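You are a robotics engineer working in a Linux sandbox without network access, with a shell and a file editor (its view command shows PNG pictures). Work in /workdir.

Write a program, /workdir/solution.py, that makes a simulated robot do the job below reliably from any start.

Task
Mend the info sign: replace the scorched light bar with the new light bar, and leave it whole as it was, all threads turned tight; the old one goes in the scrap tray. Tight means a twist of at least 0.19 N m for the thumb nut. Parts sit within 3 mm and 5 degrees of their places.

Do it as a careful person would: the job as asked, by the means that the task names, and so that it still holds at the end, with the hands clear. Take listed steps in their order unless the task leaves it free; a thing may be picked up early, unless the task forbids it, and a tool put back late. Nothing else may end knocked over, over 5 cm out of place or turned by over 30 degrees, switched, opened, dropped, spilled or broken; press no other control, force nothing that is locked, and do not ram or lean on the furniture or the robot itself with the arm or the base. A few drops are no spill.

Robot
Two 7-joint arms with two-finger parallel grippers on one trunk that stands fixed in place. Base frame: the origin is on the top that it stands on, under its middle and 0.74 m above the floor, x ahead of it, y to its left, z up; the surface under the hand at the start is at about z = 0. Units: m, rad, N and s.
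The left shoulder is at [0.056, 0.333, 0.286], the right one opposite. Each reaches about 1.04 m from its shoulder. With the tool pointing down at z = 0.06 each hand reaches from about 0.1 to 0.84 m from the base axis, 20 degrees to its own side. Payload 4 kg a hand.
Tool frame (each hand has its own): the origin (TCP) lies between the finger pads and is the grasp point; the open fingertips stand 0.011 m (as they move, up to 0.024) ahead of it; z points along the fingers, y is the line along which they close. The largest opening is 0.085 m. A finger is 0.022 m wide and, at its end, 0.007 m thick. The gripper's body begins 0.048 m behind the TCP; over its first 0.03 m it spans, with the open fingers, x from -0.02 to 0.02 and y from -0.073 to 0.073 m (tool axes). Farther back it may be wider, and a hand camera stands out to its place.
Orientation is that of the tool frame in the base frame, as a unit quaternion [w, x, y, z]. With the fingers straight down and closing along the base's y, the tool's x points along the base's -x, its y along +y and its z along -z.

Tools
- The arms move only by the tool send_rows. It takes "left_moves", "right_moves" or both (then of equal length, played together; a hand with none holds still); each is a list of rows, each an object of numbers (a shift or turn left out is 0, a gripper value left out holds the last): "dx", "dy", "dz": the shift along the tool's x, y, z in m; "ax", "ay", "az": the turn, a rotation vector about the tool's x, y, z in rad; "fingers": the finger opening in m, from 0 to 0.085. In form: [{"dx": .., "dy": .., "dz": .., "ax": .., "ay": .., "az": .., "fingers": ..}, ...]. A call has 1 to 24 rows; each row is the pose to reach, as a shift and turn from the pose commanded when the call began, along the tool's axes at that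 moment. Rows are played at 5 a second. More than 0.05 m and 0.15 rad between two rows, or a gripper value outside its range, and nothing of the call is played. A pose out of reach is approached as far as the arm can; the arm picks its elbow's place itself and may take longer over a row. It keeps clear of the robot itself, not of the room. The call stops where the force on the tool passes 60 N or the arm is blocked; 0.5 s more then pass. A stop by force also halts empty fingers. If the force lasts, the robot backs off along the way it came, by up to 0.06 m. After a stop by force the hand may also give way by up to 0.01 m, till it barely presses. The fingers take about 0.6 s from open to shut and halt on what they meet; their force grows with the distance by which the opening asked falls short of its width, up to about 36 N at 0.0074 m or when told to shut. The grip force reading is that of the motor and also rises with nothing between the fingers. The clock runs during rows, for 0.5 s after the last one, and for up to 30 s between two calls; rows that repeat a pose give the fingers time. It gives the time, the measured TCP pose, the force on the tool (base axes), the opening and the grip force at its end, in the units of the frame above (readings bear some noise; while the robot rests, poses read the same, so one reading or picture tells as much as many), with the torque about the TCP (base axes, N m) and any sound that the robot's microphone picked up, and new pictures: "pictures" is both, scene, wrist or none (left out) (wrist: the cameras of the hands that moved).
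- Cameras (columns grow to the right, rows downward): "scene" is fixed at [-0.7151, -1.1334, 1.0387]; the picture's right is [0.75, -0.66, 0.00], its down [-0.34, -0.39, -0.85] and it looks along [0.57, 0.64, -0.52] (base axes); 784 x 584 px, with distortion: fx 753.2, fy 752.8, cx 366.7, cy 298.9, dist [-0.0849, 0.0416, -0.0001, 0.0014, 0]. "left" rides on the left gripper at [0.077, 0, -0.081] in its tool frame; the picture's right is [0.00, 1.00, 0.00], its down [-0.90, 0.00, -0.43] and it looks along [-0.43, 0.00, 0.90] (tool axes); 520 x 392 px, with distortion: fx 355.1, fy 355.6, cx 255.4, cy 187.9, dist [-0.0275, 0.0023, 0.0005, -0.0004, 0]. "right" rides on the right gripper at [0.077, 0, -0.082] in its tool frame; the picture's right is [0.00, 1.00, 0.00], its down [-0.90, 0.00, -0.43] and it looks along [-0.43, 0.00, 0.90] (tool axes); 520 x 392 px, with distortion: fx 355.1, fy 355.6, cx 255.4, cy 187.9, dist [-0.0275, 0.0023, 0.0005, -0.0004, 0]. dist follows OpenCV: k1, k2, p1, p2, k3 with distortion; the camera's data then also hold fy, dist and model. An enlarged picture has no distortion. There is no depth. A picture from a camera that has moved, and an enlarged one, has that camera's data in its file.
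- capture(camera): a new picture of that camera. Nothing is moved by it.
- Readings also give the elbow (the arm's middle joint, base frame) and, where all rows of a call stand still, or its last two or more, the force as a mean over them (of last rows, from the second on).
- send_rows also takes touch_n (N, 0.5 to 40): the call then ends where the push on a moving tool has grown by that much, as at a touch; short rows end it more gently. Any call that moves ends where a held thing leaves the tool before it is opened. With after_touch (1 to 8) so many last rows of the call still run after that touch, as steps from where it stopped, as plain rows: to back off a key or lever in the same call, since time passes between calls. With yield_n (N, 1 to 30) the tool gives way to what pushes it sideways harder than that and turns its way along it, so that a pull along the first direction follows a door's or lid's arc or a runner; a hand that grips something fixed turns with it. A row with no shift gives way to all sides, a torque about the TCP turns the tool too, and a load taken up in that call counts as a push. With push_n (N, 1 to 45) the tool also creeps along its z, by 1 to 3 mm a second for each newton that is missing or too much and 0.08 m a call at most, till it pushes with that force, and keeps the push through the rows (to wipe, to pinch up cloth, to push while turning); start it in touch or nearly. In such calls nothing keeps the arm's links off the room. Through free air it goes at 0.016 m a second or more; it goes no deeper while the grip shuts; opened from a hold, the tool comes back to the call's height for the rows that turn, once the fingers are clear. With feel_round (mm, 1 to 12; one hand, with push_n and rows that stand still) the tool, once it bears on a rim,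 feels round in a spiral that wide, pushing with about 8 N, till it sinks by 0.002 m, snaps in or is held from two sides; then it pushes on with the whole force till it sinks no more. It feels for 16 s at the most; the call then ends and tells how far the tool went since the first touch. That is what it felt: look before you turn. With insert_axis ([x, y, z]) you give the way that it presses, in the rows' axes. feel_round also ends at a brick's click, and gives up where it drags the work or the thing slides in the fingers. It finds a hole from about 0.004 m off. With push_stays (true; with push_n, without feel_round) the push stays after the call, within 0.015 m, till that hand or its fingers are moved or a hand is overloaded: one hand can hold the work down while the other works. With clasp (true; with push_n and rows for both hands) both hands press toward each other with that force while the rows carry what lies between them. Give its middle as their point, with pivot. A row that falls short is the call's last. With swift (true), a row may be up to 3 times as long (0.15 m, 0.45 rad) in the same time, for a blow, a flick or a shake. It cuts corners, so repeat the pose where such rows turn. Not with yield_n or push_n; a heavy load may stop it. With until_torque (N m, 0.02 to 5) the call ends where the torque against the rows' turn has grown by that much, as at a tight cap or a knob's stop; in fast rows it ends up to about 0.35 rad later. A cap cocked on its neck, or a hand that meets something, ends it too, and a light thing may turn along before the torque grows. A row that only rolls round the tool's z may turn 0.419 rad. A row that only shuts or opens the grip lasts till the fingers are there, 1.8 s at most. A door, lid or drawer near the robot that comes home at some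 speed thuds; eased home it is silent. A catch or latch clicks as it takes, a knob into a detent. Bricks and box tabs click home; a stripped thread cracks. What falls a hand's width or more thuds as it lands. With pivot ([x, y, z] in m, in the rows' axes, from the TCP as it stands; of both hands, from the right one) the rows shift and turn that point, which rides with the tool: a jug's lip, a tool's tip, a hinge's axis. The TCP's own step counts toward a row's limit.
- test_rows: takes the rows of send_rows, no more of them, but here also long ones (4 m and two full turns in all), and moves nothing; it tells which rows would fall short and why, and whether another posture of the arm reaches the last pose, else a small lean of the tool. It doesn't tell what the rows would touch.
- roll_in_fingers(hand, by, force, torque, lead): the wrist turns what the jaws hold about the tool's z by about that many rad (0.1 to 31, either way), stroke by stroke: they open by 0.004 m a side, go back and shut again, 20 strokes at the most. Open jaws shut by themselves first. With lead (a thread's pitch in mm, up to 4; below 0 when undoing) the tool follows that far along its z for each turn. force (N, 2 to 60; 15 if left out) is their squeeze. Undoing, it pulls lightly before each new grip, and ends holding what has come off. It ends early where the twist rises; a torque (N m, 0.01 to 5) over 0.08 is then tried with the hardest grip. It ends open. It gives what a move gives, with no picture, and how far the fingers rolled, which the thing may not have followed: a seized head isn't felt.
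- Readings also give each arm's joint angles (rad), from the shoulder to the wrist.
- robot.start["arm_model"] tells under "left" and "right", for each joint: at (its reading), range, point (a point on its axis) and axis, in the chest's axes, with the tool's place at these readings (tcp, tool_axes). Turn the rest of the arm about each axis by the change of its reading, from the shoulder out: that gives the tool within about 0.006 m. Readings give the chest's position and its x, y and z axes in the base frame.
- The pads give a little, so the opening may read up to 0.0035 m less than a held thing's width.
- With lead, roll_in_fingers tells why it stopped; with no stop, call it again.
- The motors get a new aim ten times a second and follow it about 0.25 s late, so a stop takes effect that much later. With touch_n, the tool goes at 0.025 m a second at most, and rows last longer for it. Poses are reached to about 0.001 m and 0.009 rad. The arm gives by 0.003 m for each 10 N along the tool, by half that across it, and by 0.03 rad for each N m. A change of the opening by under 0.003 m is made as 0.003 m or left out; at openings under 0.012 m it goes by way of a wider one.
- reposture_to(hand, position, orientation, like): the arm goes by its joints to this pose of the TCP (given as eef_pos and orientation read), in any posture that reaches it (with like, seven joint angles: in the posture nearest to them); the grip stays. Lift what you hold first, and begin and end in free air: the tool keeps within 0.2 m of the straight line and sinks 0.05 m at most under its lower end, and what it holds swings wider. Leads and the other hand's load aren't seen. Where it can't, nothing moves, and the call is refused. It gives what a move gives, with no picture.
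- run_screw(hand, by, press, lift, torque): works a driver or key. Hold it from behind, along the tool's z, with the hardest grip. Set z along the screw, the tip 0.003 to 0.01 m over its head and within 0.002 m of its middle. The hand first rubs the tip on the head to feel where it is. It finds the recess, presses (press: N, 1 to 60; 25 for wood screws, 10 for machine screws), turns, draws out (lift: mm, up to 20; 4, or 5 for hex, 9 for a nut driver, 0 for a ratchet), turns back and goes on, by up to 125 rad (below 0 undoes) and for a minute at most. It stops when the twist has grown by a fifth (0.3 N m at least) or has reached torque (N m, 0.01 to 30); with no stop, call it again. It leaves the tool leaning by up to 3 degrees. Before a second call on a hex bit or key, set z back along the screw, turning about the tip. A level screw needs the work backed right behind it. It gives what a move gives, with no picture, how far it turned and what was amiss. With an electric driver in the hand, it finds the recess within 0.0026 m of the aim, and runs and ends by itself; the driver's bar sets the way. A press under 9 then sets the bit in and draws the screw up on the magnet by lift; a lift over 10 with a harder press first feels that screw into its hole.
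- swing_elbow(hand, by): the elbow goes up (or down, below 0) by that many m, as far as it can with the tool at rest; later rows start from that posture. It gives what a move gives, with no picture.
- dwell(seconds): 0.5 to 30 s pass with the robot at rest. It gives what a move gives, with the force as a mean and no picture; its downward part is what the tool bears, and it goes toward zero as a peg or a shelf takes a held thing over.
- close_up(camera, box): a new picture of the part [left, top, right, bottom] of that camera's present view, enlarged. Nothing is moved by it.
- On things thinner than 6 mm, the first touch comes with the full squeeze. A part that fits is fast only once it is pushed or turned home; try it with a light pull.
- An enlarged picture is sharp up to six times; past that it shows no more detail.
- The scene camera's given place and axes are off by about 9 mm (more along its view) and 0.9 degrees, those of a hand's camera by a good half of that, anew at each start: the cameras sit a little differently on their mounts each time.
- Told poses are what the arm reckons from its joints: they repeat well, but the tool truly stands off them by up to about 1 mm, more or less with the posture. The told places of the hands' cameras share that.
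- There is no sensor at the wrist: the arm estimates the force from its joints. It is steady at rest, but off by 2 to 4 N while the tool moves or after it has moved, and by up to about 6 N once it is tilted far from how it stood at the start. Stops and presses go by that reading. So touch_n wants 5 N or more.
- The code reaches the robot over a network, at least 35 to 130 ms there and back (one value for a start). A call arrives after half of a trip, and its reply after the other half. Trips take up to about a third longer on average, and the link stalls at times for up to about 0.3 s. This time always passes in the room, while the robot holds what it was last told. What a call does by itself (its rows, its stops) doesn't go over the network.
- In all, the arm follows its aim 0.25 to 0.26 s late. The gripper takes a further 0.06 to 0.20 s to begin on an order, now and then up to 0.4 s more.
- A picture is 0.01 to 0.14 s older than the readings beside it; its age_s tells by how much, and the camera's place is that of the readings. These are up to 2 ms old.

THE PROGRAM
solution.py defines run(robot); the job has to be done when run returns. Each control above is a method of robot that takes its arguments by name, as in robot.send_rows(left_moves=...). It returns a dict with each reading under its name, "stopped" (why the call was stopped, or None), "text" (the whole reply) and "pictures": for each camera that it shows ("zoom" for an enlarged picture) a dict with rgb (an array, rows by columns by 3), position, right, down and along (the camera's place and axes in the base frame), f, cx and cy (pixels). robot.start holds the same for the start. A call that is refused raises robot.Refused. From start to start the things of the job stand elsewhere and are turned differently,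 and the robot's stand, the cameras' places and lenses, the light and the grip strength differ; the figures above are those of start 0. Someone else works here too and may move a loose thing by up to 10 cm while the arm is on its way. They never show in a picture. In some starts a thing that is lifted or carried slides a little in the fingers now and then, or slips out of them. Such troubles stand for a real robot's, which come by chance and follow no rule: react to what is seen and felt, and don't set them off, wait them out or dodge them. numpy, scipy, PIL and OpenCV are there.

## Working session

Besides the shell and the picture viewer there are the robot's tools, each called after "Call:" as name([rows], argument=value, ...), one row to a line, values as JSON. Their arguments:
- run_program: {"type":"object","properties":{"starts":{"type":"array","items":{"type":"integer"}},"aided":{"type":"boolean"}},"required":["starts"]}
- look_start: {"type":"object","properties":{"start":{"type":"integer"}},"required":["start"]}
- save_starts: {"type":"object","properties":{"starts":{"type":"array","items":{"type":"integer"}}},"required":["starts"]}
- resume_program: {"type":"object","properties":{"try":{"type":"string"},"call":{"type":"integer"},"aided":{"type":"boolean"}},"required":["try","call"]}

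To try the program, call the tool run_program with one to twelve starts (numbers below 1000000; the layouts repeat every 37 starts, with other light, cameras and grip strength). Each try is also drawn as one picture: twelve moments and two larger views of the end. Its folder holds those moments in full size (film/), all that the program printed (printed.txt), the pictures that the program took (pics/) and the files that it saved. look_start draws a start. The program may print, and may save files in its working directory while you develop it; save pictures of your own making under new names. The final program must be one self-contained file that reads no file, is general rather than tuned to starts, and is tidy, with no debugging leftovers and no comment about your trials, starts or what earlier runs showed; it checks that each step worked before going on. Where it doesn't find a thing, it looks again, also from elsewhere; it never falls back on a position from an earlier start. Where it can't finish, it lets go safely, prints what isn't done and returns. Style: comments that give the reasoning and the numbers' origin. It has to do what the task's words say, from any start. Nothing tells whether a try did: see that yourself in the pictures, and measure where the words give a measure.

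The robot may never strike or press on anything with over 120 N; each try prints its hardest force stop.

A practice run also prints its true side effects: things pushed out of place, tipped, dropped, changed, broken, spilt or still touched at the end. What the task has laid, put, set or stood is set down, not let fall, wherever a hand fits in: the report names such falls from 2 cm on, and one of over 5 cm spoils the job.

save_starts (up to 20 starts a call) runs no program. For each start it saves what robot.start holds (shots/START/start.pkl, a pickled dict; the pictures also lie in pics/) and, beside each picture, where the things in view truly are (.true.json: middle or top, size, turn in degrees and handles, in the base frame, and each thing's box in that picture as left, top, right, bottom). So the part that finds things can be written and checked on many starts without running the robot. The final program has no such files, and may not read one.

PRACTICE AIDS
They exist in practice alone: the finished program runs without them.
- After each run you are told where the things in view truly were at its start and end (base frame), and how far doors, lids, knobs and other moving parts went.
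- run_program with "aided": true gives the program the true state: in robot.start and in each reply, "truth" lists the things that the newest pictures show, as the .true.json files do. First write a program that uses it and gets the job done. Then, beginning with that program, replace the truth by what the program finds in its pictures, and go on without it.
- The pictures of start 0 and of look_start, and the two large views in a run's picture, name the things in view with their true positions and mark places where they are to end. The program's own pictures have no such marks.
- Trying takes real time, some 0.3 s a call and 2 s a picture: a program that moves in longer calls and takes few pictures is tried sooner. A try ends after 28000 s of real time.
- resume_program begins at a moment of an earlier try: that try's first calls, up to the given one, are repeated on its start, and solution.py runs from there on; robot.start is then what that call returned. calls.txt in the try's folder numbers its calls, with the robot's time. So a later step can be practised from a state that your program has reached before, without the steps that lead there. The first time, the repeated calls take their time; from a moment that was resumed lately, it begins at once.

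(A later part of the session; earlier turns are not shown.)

```bash
cd /workdir && sed -n 361,700p src/e_job.py
```

```text
        arm.grip(part.gape)
        arm.approach(part.pose @ hold)
        arm.grip(0)
        if abs(arm.opening - part.width) > 0.003:
            part.lost = True
            raise Trouble(f"the fingers didn't close on the {part.name}")

    def lift(self, arm, part):
        arm.load, arm.hold = part, inverse(arm.pose) @ part.pose
        part.inside = part.rest = None
        self.check_hold(arm, arm.look())
        arm.approach(raised(arm.pose, part.entry + 0.005))

    def pick(self, arm, part, hold):
        self.close_in(arm, part, hold)
        self.lift(arm, part)

    def check_hold(self, arm, view):
        """Measures how the load lies in the fingers: it can slide and turn between the pads."""
        part = arm.load
        axes = abs(arm.hold[:3, :3].T).round()
        spread = np.r_[axes @ (3 * MM, 0.5 * MM, 1.5 * MM), axes @ (0.5 * DEG, 1.5 * DEG, 0.5 * DEG)]
        found = self.refit(part, [view], spread, part.pose)
        if found.support < 0.75:
            slips = [motion((x, 0, z), (0, turn * DEG, 0)) for x in (-0.008, 0, 0.008) for z in (0, 0.005)
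                     for turn in (-24, -16, -8, 0, 8, 16, 24)]
            found = max((self.refit(part, [view], 3 * spread, arm.pose @ slip @ arm.hold) for slip in slips), key=merit)
        if found.support < 0.5:
            raise Trouble(f"the {part.name} can't be made out in the fingers")
        part.pose, arm.hold = found.pose, inverse(arm.pose) @ found.pose

    def lower(self, arm, place, base=None):
        """Carries the load to a place, given in the frame of the sign or tray if that is its base,
        and lowers it until it touches. Returns how far over the place it then is."""
        part = arm.load
        entry = part.entry if base is self.sign else 0.0

        def goal():
            return base.pose @ place if base else place

        def tool(height):
            return raised(goal(), height) @ inverse(arm.hold)

        def look():
            view = arm.look()
            self.check_hold(arm, view)
            if base and part is not self.face:    # the face hides all under it
                self.measure(base, [view])

        arm.travel(tool(max(CRUISE - goal()[2, 3], 0.045)))
        look()
        arm.approach(tool(entry + 0.012))
        look()
        if entry:
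            # The arm ignores corrections under 1 mm unless they come with a longer step.
            for height in (0.008, 0.006, 0.004, 0.002):
                arm.slide(tool(entry + height))
        if not arm.slide(shifted(arm.pose, (0, 0, goal()[2, 3] - part.pose[2, 3] - 0.008)), 0.002, touch_n=6):
            raise Trouble(f"the {part.name} found nothing to stand on")
        return part.pose[2, 3] - goal()[2, 3]

    def let_go(self, arm):
        """Opens the fingers and draws back; returns two views of what was left behind."""
        part, arm.load = arm.load, None
        arm.grip(part.gape)
        arm.slide(raised(arm.pose, NEAR))
        arm.grip(OPEN)
        views = [arm.look()]
        arm.slide(raised(arm.pose, HOVER - NEAR))
        return views + [arm.look()]

    def put_down(self, arm, place, base=None):
        part = arm.load
        if self.lower(arm, place, base) > 0.003:
            self.bench &= length(BENCH.xy - part.pose[:2, 3]) > 0.05
            raise Trouble(f"something lies under the {part.name}")
        part.rest = place[2, 3]
        self.measure(part, self.let_go(arm))

    def park_load(self, arm):
        """Sets down what a hand holds at the handiest free place."""
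        part = arm.load
        spots, costs = self.spots(part)
        if part.shape is NUT:
            spots = spots[:, None] @ [level(0, 0, 0, yaw) for yaw in np.arange(8) * np.pi / 4]
            spots, costs = spots.reshape(-1, 4, 4), costs.repeat(8)
        tools = spots @ inverse(arm.hold)
        costs = costs + arm.strain(tools, part.gape, self.things(part), (0, NEAR, HOVER)) + 0.1 * arm.effort(tools)
        if not np.isfinite(costs).any():
            raise Trouble(f"there is no room to set the {part.name} down")
        self.put_down(arm, spots[np.argmin(costs)])

    def on_sign(self, part):
        return part.inside is not None or self.sign.gaps(apply(part.pose, part.shape.corners())).min() < 0.01

    def choose_spot(self, part):
        """The arm, grasp and place with which to lay a part aside. The face goes on the frame."""
        spots, costs = self.spots(part)
        stacked = np.array([level(0, 0, RAIL_TOP, yaw) for yaw in (0, np.pi)])
        if part is self.frame and len(spots):
            strains = self.strains(self.face, spots[:, None] @ stacked, self.arms)
            strains += self.strains(self.face, self.face.pose, self.arms)
            costs += np.minimum(strains.min((0, 2)).reshape(-1, 2).min(1), 3)
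        elif part is self.face:
            spots, costs = np.r_[spots, relevel(self.frame.pose, 0) @ stacked], np.r_[costs, 0, 0]
        cost, *choice = self.choose(part, spots, costs)
        if not np.isfinite(cost):
            raise Trouble(f"there is no room to lay the {part.name} aside")
        return choice

    def take_out(self, part):
        if self.on_sign(part):
            arm, hold, spot = self.choose_spot(part)
            self.pick(arm, part, hold)
            self.put_down(arm, spot)

    def in_tray(self, part):
        corners = apply(inverse(self.tray.pose) @ part.pose, part.shape.corners())
        return np.all(abs(corners) < (0.118, 0.053, TRAY_TOP))

    def scrap(self):
        bar = self.old_bar
        if not self.in_tray(bar):
            places = np.array([level(0, 0, TRAY_FLOOR, yaw) for yaw in (0, np.pi)])
            self.measure(self.tray, self.look_at(self.tray.pose[:3, 3], 0.2))
            arm, hold, goal = self.choose_or_stage(bar, self.tray.pose @ places)
            self.pick(arm, bar, hold)
            self.put_down(arm, inverse(self.tray.pose) @ goal, self.tray)
            self.measure(self.tray, [arm.look()])
            if not self.in_tray(bar):
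                raise Trouble("the scorched bar isn't in the tray")

    def look_at_seat(self, arm, tool):
        """Measures the sign from the posture in which a part will be fitted: the arm's own error
        is then the same both times."""
        self.use(arm)
        arm.travel(raised(tool, HOVER))
        views = [arm.look()]
        self.measure(self.sign, views)
        arm.slide(raised(tool, NEAR))
        self.measure(self.sign, views + [arm.look()])

    def fit_in(self, part):
        if part.inside is not None:
            return
        seats = [part.seat] + [part.seat @ level(0, 0, 0, np.pi)] * (part is self.new_bar)
        arm, hold, goal = self.choose_or_stage(part, self.sign.pose @ np.array(seats))
        seat = inverse(self.sign.pose) @ goal
        self.look_at_seat(arm, goal @ hold)
        self.pick(arm, part, hold)
        if self.lower(arm, seat, self.sign) > 0.0015:
            arm.send([{}] * 3, push_n=8, feel_round=2)
        if part.pose[2, 3] - (self.sign.pose @ seat)[2, 3] > SEATED:
            raise Trouble(f"the {part.name} didn't go into its seat")
        views = self.let_go(arm)
        self.measure(self.sign, views)
        self.measure(part, views)
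        inside = inverse(self.sign.pose) @ part.pose
        if mismatch(part.shape, inside, seat) > SEATED:
            raise Trouble(f"the {part.name} doesn't sit in its seat")
        part.inside = relevel(inside, seat[2, 3])

    # ---- the nuts

    def plan_strokes(self, nut):
        """The arm that turns a nut best, and the yaws between which its hand can roll over it."""
        options = []
        for arm in self.arms:
            x, y, z = apply(self.sign.pose @ nut.seat, nut.grasps[0][:3, 3])
            yaws = arm.bearing(np.array([x, y])) + np.sort(arm.side * np.arange(0.5, 5.8, 0.1))
            strain = arm.strain([pointing_down(x, y, z, yaw) for yaw in yaws], nut.gape, lifts=(0, HOVER))
            options += [(strain[first:first + steps + 1].max() + 40 / steps + 0.002 * abs(2 * first + steps - len(yaws)),
                         arm, yaws[first], yaws[first + steps])
                        for steps in (40, 32, 24, 16, 10) for first in range(len(yaws) - steps)]
        cost, arm, low, high = min(options, key=lambda option: option[0])
        if not np.isfinite(cost):
            raise Trouble("no hand has room to turn the nut")
        return arm, low, high

    def hold_at(self, nut, yaw):
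        return inverse(nut.pose) @ relevel(nut.pose, nut.pose[2, 3]) @ level(0, 0, 0, yaw - yaw_of(nut.pose)) @ nut.grasps[0]

    def regrip(self, arm, nut, back):
        """Lets go of the nut, rolls back, and takes it again."""
        rows = roll(0, back)
        arm.send([{"fingers": nut.gape}] + rows + [rows[-1], {**rows[-1], "fingers": 0.0}])
        if abs(arm.opening - nut.width) > 0.003:
            nut.inside, nut.lost = None, True
            raise Trouble("the nut is no longer on its stud")

    def is_loose(self, arm):
        """A pull of 2.5 mm takes about 8 N from the arm's give if the thread still holds."""
        before = arm.force[2]
        arm.send([{"dz": -0.0025}] * 2)
        if before - arm.force[2] < 3.5:
            return True
        arm.send([{"dz": 0.0025}])
        return False

    def unscrew(self, nut):
        if nut.inside is None:
            return self.take_out(nut)
        arm, low, high = self.plan_strokes(nut)
        self.close_in(arm, nut, self.hold_at(nut, low))
        sweep = high - low
        for turned in np.arange(sweep, 2 * np.pi * (THREAD_TURNS + 4), sweep):
            arm.send(roll(0, -sweep, -PITCH * sweep / (2 * np.pi)))
            hold = inverse(arm.pose) @ self.sign.pose @ raised(nut.seat, PITCH * THREAD_TURNS)
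            if turned > 2 * np.pi * THREAD_TURNS and self.is_loose(arm):
                nut.pose = arm.pose @ hold
                self.lift(arm, nut)
                return self.park_load(arm)
            self.regrip(arm, nut, sweep)
        raise Trouble("the nut doesn't come off")

    def start_thread(self, arm, nut, low, high):
        seats = self.sign.pose @ nut.seat @ np.array([level(0, 0, 0, yaw) for yaw in np.arange(8) * np.pi / 4])
        _, hold, _ = self.choose_or_stage(nut, seats, [arm])
        self.pick(arm, nut, hold)
        yaw = high - yaw_of(hold @ inverse(nut.grasps[0])) - yaw_of(self.sign.pose)
        if self.lower(arm, nut.seat @ level(0, 0, 0, yaw), self.sign) > nut.entry - 0.0015:
            arm.send([{}] * 3, push_n=5, feel_round=3)
        if nut.pose[2, 3] - (self.sign.pose @ nut.seat)[2, 3] > nut.entry - 0.001:
            raise Trouble("the nut didn't find its stud")
        arm.send(roll(0, high - low), push_n=6)
        arm.load, nut.inside = None, raised(nut.seat, PITCH * THREAD_TURNS)

    def twist_borne(self, arm, nut, back):
        """Rolls back, takes the nut, and turns it on until the fingers slip. The torque reading is
        offset by the joints' friction, so it is compared with one taken after a roll the same way."""
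        arm.send([{"fingers": nut.gape}] + roll(0, -back) + roll(-back, 0.2 - back))
        arm.grip(0)
        before = arm.torque[2]
        arm.send([{"az": 0.1}, {"az": 0.2}, {"az": 0.3}])
        return arm.torque[2] - before

    def screw_on(self, nut):
        arm, low, high = self.plan_strokes(nut)
        sweep, turned = high - low, 0.0

        def rolled():
            return wrap(high - sweep / 2 - yaw_of(arm.pose @ inverse(nut.grasps[0]))) + sweep / 2

        if nut.inside is None:
            self.start_thread(arm, nut, low, high)
            turned = sweep
            arm.grip(nut.gape)
            arm.slide(self.sign.pose @ raised(nut.seat, PITCH * (THREAD_TURNS - sweep / (2 * np.pi)))
                      @ level(0, 0, 0, low - yaw_of(self.sign.pose)) @ nut.grasps[0])
            self.regrip(arm, nut, -sweep)
        else:
            self.close_in(arm, nut, self.hold_at(nut, high))
        while turned < 2 * np.pi * (THREAD_TURNS + 3):
            room = max(arm.pose[2, 3] - (self.sign.pose @ nut.seat @ nut.grasps[0])[2, 3], 0)
            stopped = arm.send(roll(0, sweep, min(PITCH * sweep / (2 * np.pi), room)), until_torque=0.4)
            turned += rolled()
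            if stopped or turned > 2 * np.pi * (THREAD_TURNS + 0.5):
                if np.mean([self.twist_borne(arm, nut, rolled()) for _ in range(3)]) > TIGHT:
                    break
            self.regrip(arm, nut, -rolled())
        else:
            raise Trouble("the nut doesn't get tight")
        nut.inside = nut.seat
        self.move_sign(self.sign.pose)
        arm.load = nut
        arm.hold = inverse(arm.pose) @ nut.pose
        views = self.let_go(arm)
        self.measure(self.sign, views)
        found = self.refit(nut, views, LYING * (1, 1, 5, 1, 1, 1), nut.pose)
        if found.support < 0.6 or length(found.pose[:3, 3] - nut.pose[:3, 3]) > SEATED:
            raise Trouble("the nut doesn't bear on the frame")

    # ---- the whole

    def free_hands(self):
        for arm in self.arms:
            if arm.load:
                self.park_load(arm)
            elif arm.opening < OPEN - 0.005:
                arm.grip(min(arm.opening + 0.008, OPEN))
                arm.rise()
                arm.grip(OPEN)

    def carry_out(self, step):
        for _ in range(TRIES):
            try:
                self.free_hands()
                for thing in (self.sign, self.tray, *self.parts):
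                    if thing.lost and step != self.get_bearings:
                        self.find(thing)
                step()
                return True
            except Trouble as trouble:
                print(f"Trying again: {trouble}.")
        return False

    def withdraw(self):
        for arm in self.arms:
            arm.rest()

    def give_up(self):
        for step in (self.free_hands, self.withdraw):
            try:
                step()
            except Trouble as trouble:
                print(f"While giving up: {trouble}.")

    def steps(self):
        do = functools.partial
        return [("find the things", self.get_bearings),
                *[("take off a thumb nut", do(self.unscrew, nut)) for nut in self.nuts],
                ("take off the frame", do(self.take_out, self.frame)),
                ("take out the face", do(self.take_out, self.face)),
                ("find the scorched bar", self.tell_bars_apart),
                ("put the scorched bar in the tray", self.scrap),
                ("fit the new bar", do(self.fit_in, self.new_bar)),
                ("fit the face", do(self.fit_in, self.face)),
                ("fit the frame", do(self.fit_in, self.frame)),
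                *[("screw a thumb nut tight", do(self.screw_on, nut)) for nut in self.nuts],
                ("clear the hands", self.withdraw)]


def run(robot):
    job = Job(robot)
    steps = job.steps()
    for index, (_, step) in enumerate(steps):
        if not job.carry_out(step):
            job.give_up()
            print("Not done: " + "; ".join(name for name, _ in steps[index:]) + ".")
            return
    print("The sign is mended.")
```

```bash
cd /workdir && cat dev/hooks.py dev/build.py dev/ed.py; cat dev/fake.py
```

```text
# ================================================================ development hooks
import pickle as _pk, os as _os, time as _time, traceback as _tb
np.set_printoptions(precision=2, suppress=True, linewidth=200)
_log = open('log.txt', 'w', buffering=1); _rec = open('rec.pkl', 'wb'); _S = dict(n=0, t=0, truth=[], k=0, job=None)
def _say(*a): print('%4d %6.1f' % (_S['n'], _S['t']), *a, file=_log)
def _fmt(T):
    if T[2, 2] < 0: T = T @ np.diag([-1., 1, -1, 1])
    return '(%.1f %.1f %.1f | %.2f %.2f %.2f)' % (*T[:3, 3] * 1000, T[2, 1] / DEG, -T[2, 0] / DEG, yaw_of(T) / DEG)
class _Proxy:
    def __init__(s, r): s.r = r; s.start = r.start; s.Refused = r.Refused
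    def __getattr__(s, name):
        def call(**k):
            try: r = getattr(s.r, name)(**k)
            except s.r.Refused as e: _S['n'] += 1; _say('REFUSED', name, e, k); raise
            _S['n'] += 1; _S['t'] = r.get('time_s', _S['t'])
            if r.get('truth'): t = r['truth']; _S['truth'] = t['things'] if isinstance(t, dict) else t
            if name in ('capture', 'close_up'): return r
            h = k.get('hand') or ('left' if 'left_moves' in k else 'right'); rows = k.get(h + '_moves')
            w, x, y, z = r[h + '_orientation']; T = motion(r[h + '_eef_pos'], Rotation.from_quat([x, y, z, w]).as_rotvec())
            extra = [l for l in r['text'].split('\n') if l and 'joints allow' not in l and not l.startswith(('stopped in', 'left_', 'right_', 'chest', 'time_s', 'truth'))]
            _say('   ', h[0].upper(), name[:4], '' if not rows else '%dx%s' % (len(rows), {a: round(b, 4) for a, b in rows[-1].items() if abs(b) > 5e-5 or a == 'fingers'}),
                 {a: b for a, b in k.items() if a not in ('left_moves', 'right_moves', 'hand', 'position', 'orientation', 'like')} or '', '->', _fmt(T), 'F', np.array(r[h + '_contact_force']), 'Tz', r[h + '_wrist_torque'][2], 'w', r[h + '_grip_width'],
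                 'q', np.array(r[h + '_joint angles']), ('STOP ' + r['stopped'][:110]) if r['stopped'] else '', ('TEXT %s' % extra) if extra else '')
            return r
        return call
def _draw(view, things, others):
    im = cv2.resize(np.clip(view.rgb * view.camera.gain * 255, 0, 255).astype(np.uint8), None, fx=1.5, fy=1.5, interpolation=cv2.INTER_CUBIC)
    for t in things:
        P, px, n, ch, sg = visible_edges(view, t, others)
        if len(P):
            d, st = find_edges(view, px, n, ch, sg, 2 * t.shape.slack)
            for p, dd, ss in zip(px, d, st):
                cv2.circle(im, tuple(np.round(((p + .5) * 1.5 - .5) * 16).astype(int).tolist()), 16, (0, 255, 0) if ss > FAINT and abs(dd) < 1.2 * t.shape.slack else (255, 0, 0), -1, cv2.LINE_AA, 4)
    return im[:, :, ::-1]
_look = Arm.look
def _look2(s):
    v = _look(s); v.n = _S['n']; _S['last'] = v
    _pk.dump(('view', v.n, s.name, dict(told=v.told, focal=v.focal, centre=v.centre, dist=v.dist, tool=v.tool, opening=v.opening, truth=_S['truth'])), _rec); _rec.flush()
    return v
Arm.look = _look2
_NAMES = {'sign': 'sign housing', 'frame': 'sign frame', 'face': 'sign face', 'new bar': 'new light bar', 'scorched bar': 'scorched light bar'}
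def _true(name, pose):
    c = [t for t in _S['truth'] if t['name'] == _NAMES.get(name, name) and 'centre' in t]
    if not c: return ''
    t = min(c, key=lambda t: length(t['centre'] - pose[:3, 3])); return 'TRUE %s z%s y%s t%s' % (np.round(np.array(t['centre'][:2]) * 1000), round(t['foot_top_z'][0] * 1000), t['yaw'], t['tilt'])
_fit = fit; _fits = []
def fit(thing, views, spread=LYING, reach=12, others=(), calibrate=False):
    start = thing.pose; _fit(thing, views, spread, reach, others, calibrate); _fits.append((thing, start, views, spread, others))
    if calibrate: _say('calibrate', len(views), _fmt(thing.pose), 's%.2f n%d' % (thing.support, thing.seen), 'mount', step_between(np.eye(4), views[0].camera.mount) * ([1000] * 3 + [1 / DEG] * 3), _true('sign', thing.pose))
    return thing
_os.makedirs('ov', exist_ok=True)
def _report(tag, name):
    if not _fits: return
    t, start, views, spread, others = max(_fits, key=lambda f: merit(f[0])); k = len(_fits); _fits.clear(); v = views[-1]
    _say(tag, name, _fmt(t.pose), 'd', step_between(start, t.pose) * ([1000] * 3 + [1 / DEG] * 3), 's%.2f n%d' % (t.support, t.seen), 'fits', k, _true(name, t.pose))
    cv2.imwrite('ov/%04d_%s_%s.jpg' % (v.n, tag, name.replace(' ', '')), _draw(v, [t], others), [cv2.IMWRITE_JPEG_QUALITY, 80])
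    _pk.dump(('fit', tag, name, dict(edges=t.shape.edges.astype('f4'), boxes=t.shape.boxes, start=start, pose=t.pose, views=[w.n for w in views], spread=spread, support=t.support, seen=t.seen, mount=v.camera.mount, gain=v.camera.gain, others=[(o.shape.boxes, o.pose) for o in others])), _rec); _rec.flush()
def _wrap(name, namer=None):
    f = getattr(Job, name)
    def g(s, *a, **k):
        if namer: _fits.clear()
        else: _say('==', name, *[getattr(x, 'name', '') for x in a])
        try: r = f(s, *a, **k)
        except Trouble as e:
            if not getattr(e, 'said', 0): e.said = 1; _say('TROUBLE', e)
            raise
        finally:
            if namer: _report(name, namer(*a))
        if not namer and r is not None:
            _say('  ', name, '=', *[getattr(x, 'name', None) or (_fmt(x) if np.shape(x) == (4, 4) else round(float(x), 4) if np.isscalar(x) else '') for x in (r if isinstance(r, (tuple, list)) else [r])])
        return r
    setattr(Job, name, g)
_wrap('measure', lambda t, *a: t.name); _wrap('check_hold', lambda a, *v: a.load.name if a.load else '')
for _n in 'get_bearings calibrate identify find tell_bars_apart choose close_in lift lower let_go put_down park_load take_out scrap fit_in plan_strokes is_loose unscrew start_thread twist_borne screw_on withdraw right_up'.split():
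    if hasattr(Job, _n): _wrap(_n)
_refit = Job.refit
def _refit2(s, thing, views, spread, start=None, reach=12):
    if reach != 12: _fits.clear()
    r = _refit(s, thing, views, spread, start, reach)
    if reach != 12: _report('close', thing.name)
    return r
Job.refit = _refit2
_cand = Job.candidates
def _cand2(s, *a, **k):
    r = _cand(s, *a, **k); _say('candidates', *['%s s%.2f n%d' % (_fmt(t.pose), t.support, t.seen) for t in r]); return r
Job.candidates = _cand2
def _state(job):
    things = {n: (t.pose, t.rest, t.lost, getattr(t, 'inside', None), getattr(t, 'seat', None)) for n, t in enumerate([job.sign, job.tray, *job.parts])}
    return dict(things=things, leaflet=job.room.leaflet and job.room.leaflet.pose, lay_by=job.lay_by and job.lay_by.pose, bench=None if job.bench is None else np.packbits(job.bench),
                arms=[(a.camera.mount, a.camera.gain, a.pose, a.joints, a.opening) for a in job.arms])
_carry = Job.carry_out
def _carry2(s, step):
    _S['job'] = s; _S['k'] += 1
    if _S['k'] <= _RESUME.get('k', 0) - 1: return True
    if _S['k'] > _RESUME.get('until', 99): return True
    if _S['k'] == _RESUME.get('k'):
        st = _RESUME['state']; s.room.leaflet = Thing(LEAFLET, st['leaflet']); s.lay_by = Thing(FRAME, st['lay_by']); s.bench = np.unpackbits(st['bench'])[:BENCH.xy[..., 0].size].reshape(BENCH.xy.shape[:2]) > 0
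        for n, t in enumerate([s.sign, s.tray, *s.parts]): t.pose, t.rest, t.lost, t.inside, t.seat = st['things'][n]
        for a, x in zip(s.arms, st['arms']): a.camera.mount, a.camera.gain, a.pose, a.joints, a.opening = x
    _say('#### step', _S['k'], 'cpu %.0f' % _time.process_time()); _pk.dump(_state(s), open('state_%d.pkl' % _S['k'], 'wb'))
    r = _carry(s, step)
    if _S['k'] == 1 and s.bench is not None: cv2.imwrite('bench.png', s.bench.T[::-1, ::-1].astype(np.uint8) * 255)
    return r
Job.carry_out = _carry2
_run = run
TRIES = 3
def run(robot):
    p = _Proxy(robot); _S['n'] = _RESUME.get('call', 0)
    if _RESUME.get('k'):
        p.start = {h + k: v for h in ('left', 'right') for k, v in {'_orientation': [0, 0, 1, 0], '_eef_pos': [0, 0, 0], '_joint angles': [0] * 7, '_contact_force': [0] * 3, '_wrist_torque': [0] * 3, '_grip_width': 0.085}.items()}
    try: _run(p)
    except Exception: _say('CRASH', _tb.format_exc()); print(_tb.format_exc()[-1200:])
    _say('END cpu %.0f' % _time.process_time())
"build.py final | dev [until] | resume RUN STEP [until]"
import sys,glob,pickle,base64,zlib,re
src=''.join(open(f).read() for f in sorted(glob.glob('/workdir/src/*.py')))
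mode=sys.argv[1]; R={}
if mode=='dev' and len(sys.argv)>2: R['until']=int(sys.argv[2])
if mode=='resume':
    run,k=sys.argv[2],int(sys.argv[3]); call=int(re.search(r'^ *(\d+) .*#### step %d '%k,open(f'/workdir/runs/{run}/log.txt').read(),re.M)[1])
    R=dict(k=k,call=call,state=pickle.load(open(f'/workdir/runs/{run}/state_{k}.pkl','rb'))); print('resume',run,'call',call)
    if len(sys.argv)>4: R['until']=int(sys.argv[4])
if mode!='final':
    src+="\nimport pickle,base64,zlib\n_RESUME=pickle.loads(zlib.decompress(base64.b64decode(%r)))\n"%base64.b64encode(zlib.compress(pickle.dumps(R)))+open('/workdir/dev/hooks.py').read()
open('/workdir/solution.py','w').write(src); compile(src,'solution.py','exec'); print(len(src.split('\n')),'lines')
def sub(f,a,b,n=1):
    f='/workdir/src/'+{'a':'a_geometry','b':'b_shapes','c':'c_vision','d':'d_arm','e':'e_job'}[f]+'.py' if len(f)==1 else f
    s=open(f).read(); assert s.count(a)>=1,(f,a); assert n==0 or s.count(a)==1,('ambiguous',f,a); open(f,'w').write(s.replace(a,b))
def between(f,a,b,new):
    f='/workdir/src/'+{'a':'a_geometry','b':'b_shapes','c':'c_vision','d':'d_arm','e':'e_job'}[f]+'.py' if len(f)==1 else f
    s=open(f).read(); i=s.index(a); j=s.index(b,i+1) if b else len(s); open(f,'w').write(s[:i]+new+s[j:])
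"kinematics-only dry run of the job on all layouts"
from lib import *
from plan import layouts
LAY=layouts(); np.set_printoptions(precision=2,suppress=True,linewidth=200)
class Fake:
    class Refused(Exception): pass
    def __init__(s,d): s.start=d; s.t=0; s.notes=[]; s.width=0.025; s.job=None
    def arm(s,n): return s.job.arms[n=='right']
    def reply(s,a,T,q,w,stopped=None):
        x,y,z,ww=Rotation.from_matrix(T[:3,:3]).as_quat(); n=a.name
        return {n+'_eef_pos':T[:3,3],n+'_orientation':[ww,x,y,z],n+'_joint angles':q,n+'_contact_force':[0,0,0],n+'_wrist_torque':[0,0,s.t*0.3],n+'_grip_width':w,'stopped':stopped}
    def reposture_to(s,hand,position,orientation,like):
        a=s.arm(hand); w,x,y,z=orientation; s.t+=abs(np.array(like)-a.joints).max()/0.33+1
        return s.reply(a,motion(position,Rotation.from_quat([x,y,z,w]).as_rotvec()),like,a.opening)
    def send_rows(s,left_moves=None,right_moves=None,**o):
        a=s.arm('left' if left_moves else 'right'); rows=left_moves or right_moves; w=a.opening; assert len(rows)<=24; s.t+=0.2*len(rows)+0.5
        for r in rows:
            v=[r.get(k,0) for k in ROW_KEYS]; T=a.pose@motion(v[:3],v[3:]); w=r.get('fingers',w) or s.width
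            q=a.postures(T)[0]
            if (JOINT_ENDS-abs(q)).min()<0 or q[3]<0.03: s.t>6 and s.notes.append(f'LIMIT {a.name} {q}')
        st=None
        if o.get('touch_n')==6: T=raised(T,0.008+(0.006 if a.load.shape is NUT and T[2,3]>0.05 else 0)); st='touch'
        return s.reply(a,T,a.postures(T)[0],w,st)
Arm.look=lambda s:None
_route=Arm.route
def route(s,g):
    try: r=_route(s,g)
    except Trouble:
        print('route',s.name,fmt(s.pose),fmt(g),s.joints,s.postures(g),'load',s.load and fmt(s.load.pose),'leaf',fmt(s.room.leaflet.pose))
        balls=hand_balls(s.opening)
        if s.load: c=apply(s.hold,s.load.shape.corners()); balls=np.r_[balls,np.c_[c,np.zeros(len(c))]]
        print(1000*s.clearance(np.linspace(s.joints,s.postures(g)[0],20),balls,s.other.joints,floor=0.068)); raise
    if len(r)>2: s.robot.notes.append(f'via{len(r)-2}')
    return r
Arm.route=route
class J(Job):
    def get_bearings(s):
        s.survey(0.45); T=s.truth
        P=lambda n: level(*T[n]['centre'][:2],0,T[n]['yaw']*DEG)
        s.room.leaflet=Thing(LEAFLET,P('repair leaflet')@level(0,-0.0965))
        s.move_sign(P('sign housing')); s.tray.pose=P('scrap tray'); s.new_bar.pose=P('new light bar') if 'new light bar' in T else level(0.155,-0.609,0,-70*DEG)
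        for a in s.arms[::-1]:
            c=s.sign.pose[:3,3]+RIM_Z*UP; n=(len(s.look_round(c,0.32,3,[a])),len(s.look_round(c,0.15,3,[a])))
            if n!=(3,3): s.r.notes.append(f'cal {a.name} {n}')
        x,y=np.moveaxis(BENCH.xy,-1,0)
        s.bench=((x>0)&(y>-0.29)&(y<0.45)) if s.st==11 else ((x>0)&(y>s.sign.pose[1,3]-0.78)&(y<max(0.42,s.sign.pose[1,3]+0.41)))
        s.bench&=apply(inverse(s.room.leaflet.pose),BENCH.points())[...,1]<0.09
        for t in (s.tray,s.new_bar):
            if not s.look_at(t.pose[:3,3],0.2): s.r.notes.append('NOLOOK '+t.name)
        s.lay_by=Thing(FRAME,s.choose_spot(s.frame)[2])
    def measure(s,t,v): pass
    def check_hold(s,a,v): pass
    def refit(s,t,*a): t.support=1; return t
    def tell_bars_apart(s):
        ys=np.roll(SLOT_YS,s.st)
        for b,y in zip([s.old_bar,*s.good_bars],ys): b.seat=b.inside=level(0,y,SLOT_Z)
        s.new_bar.seat=s.old_bar.seat; s.move_sign(s.sign.pose)
    def close_in(s,arm,part,hold):
        s.r.width=part.width; super().close_in(arm,part,hold)
        s.r.notes.append('%s:%s%s'%(part.name.split()[0][:5],arm.name[0].upper(),'' if 'bar' not in part.name else '(t%d)'%round(np.arccos(-hold[2,2])/DEG)))
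    def plan_strokes(s,n):
        r=super().plan_strokes(n)
        if r[2]-r[1]<3.9: s.r.notes.append('sweep%.1f'%(r[2]-r[1]))
        return r
    def choose(s,*a,**k):
        r=super().choose(*a,**k); s.r.notes.append('c%.1f'%r[0]); return r
for st in (map(int,sys.argv[1:]) if len(sys.argv)>1 else range(37)):
    r=Fake(LAY[st][0]); j=J(r); j.r=r; r.job=j; j.truth=LAY[st][1]; j.st=st; t0=time.time(); ok=True
    for name,step in j.steps():
        try: step()
        except Trouble as e: r.notes.append(f'FAIL {name}: {e}'); break
    print(st,'sim %.0f cpu %.0f'%(r.t,time.time()-t0),' '.join(r.notes),flush=True)
```

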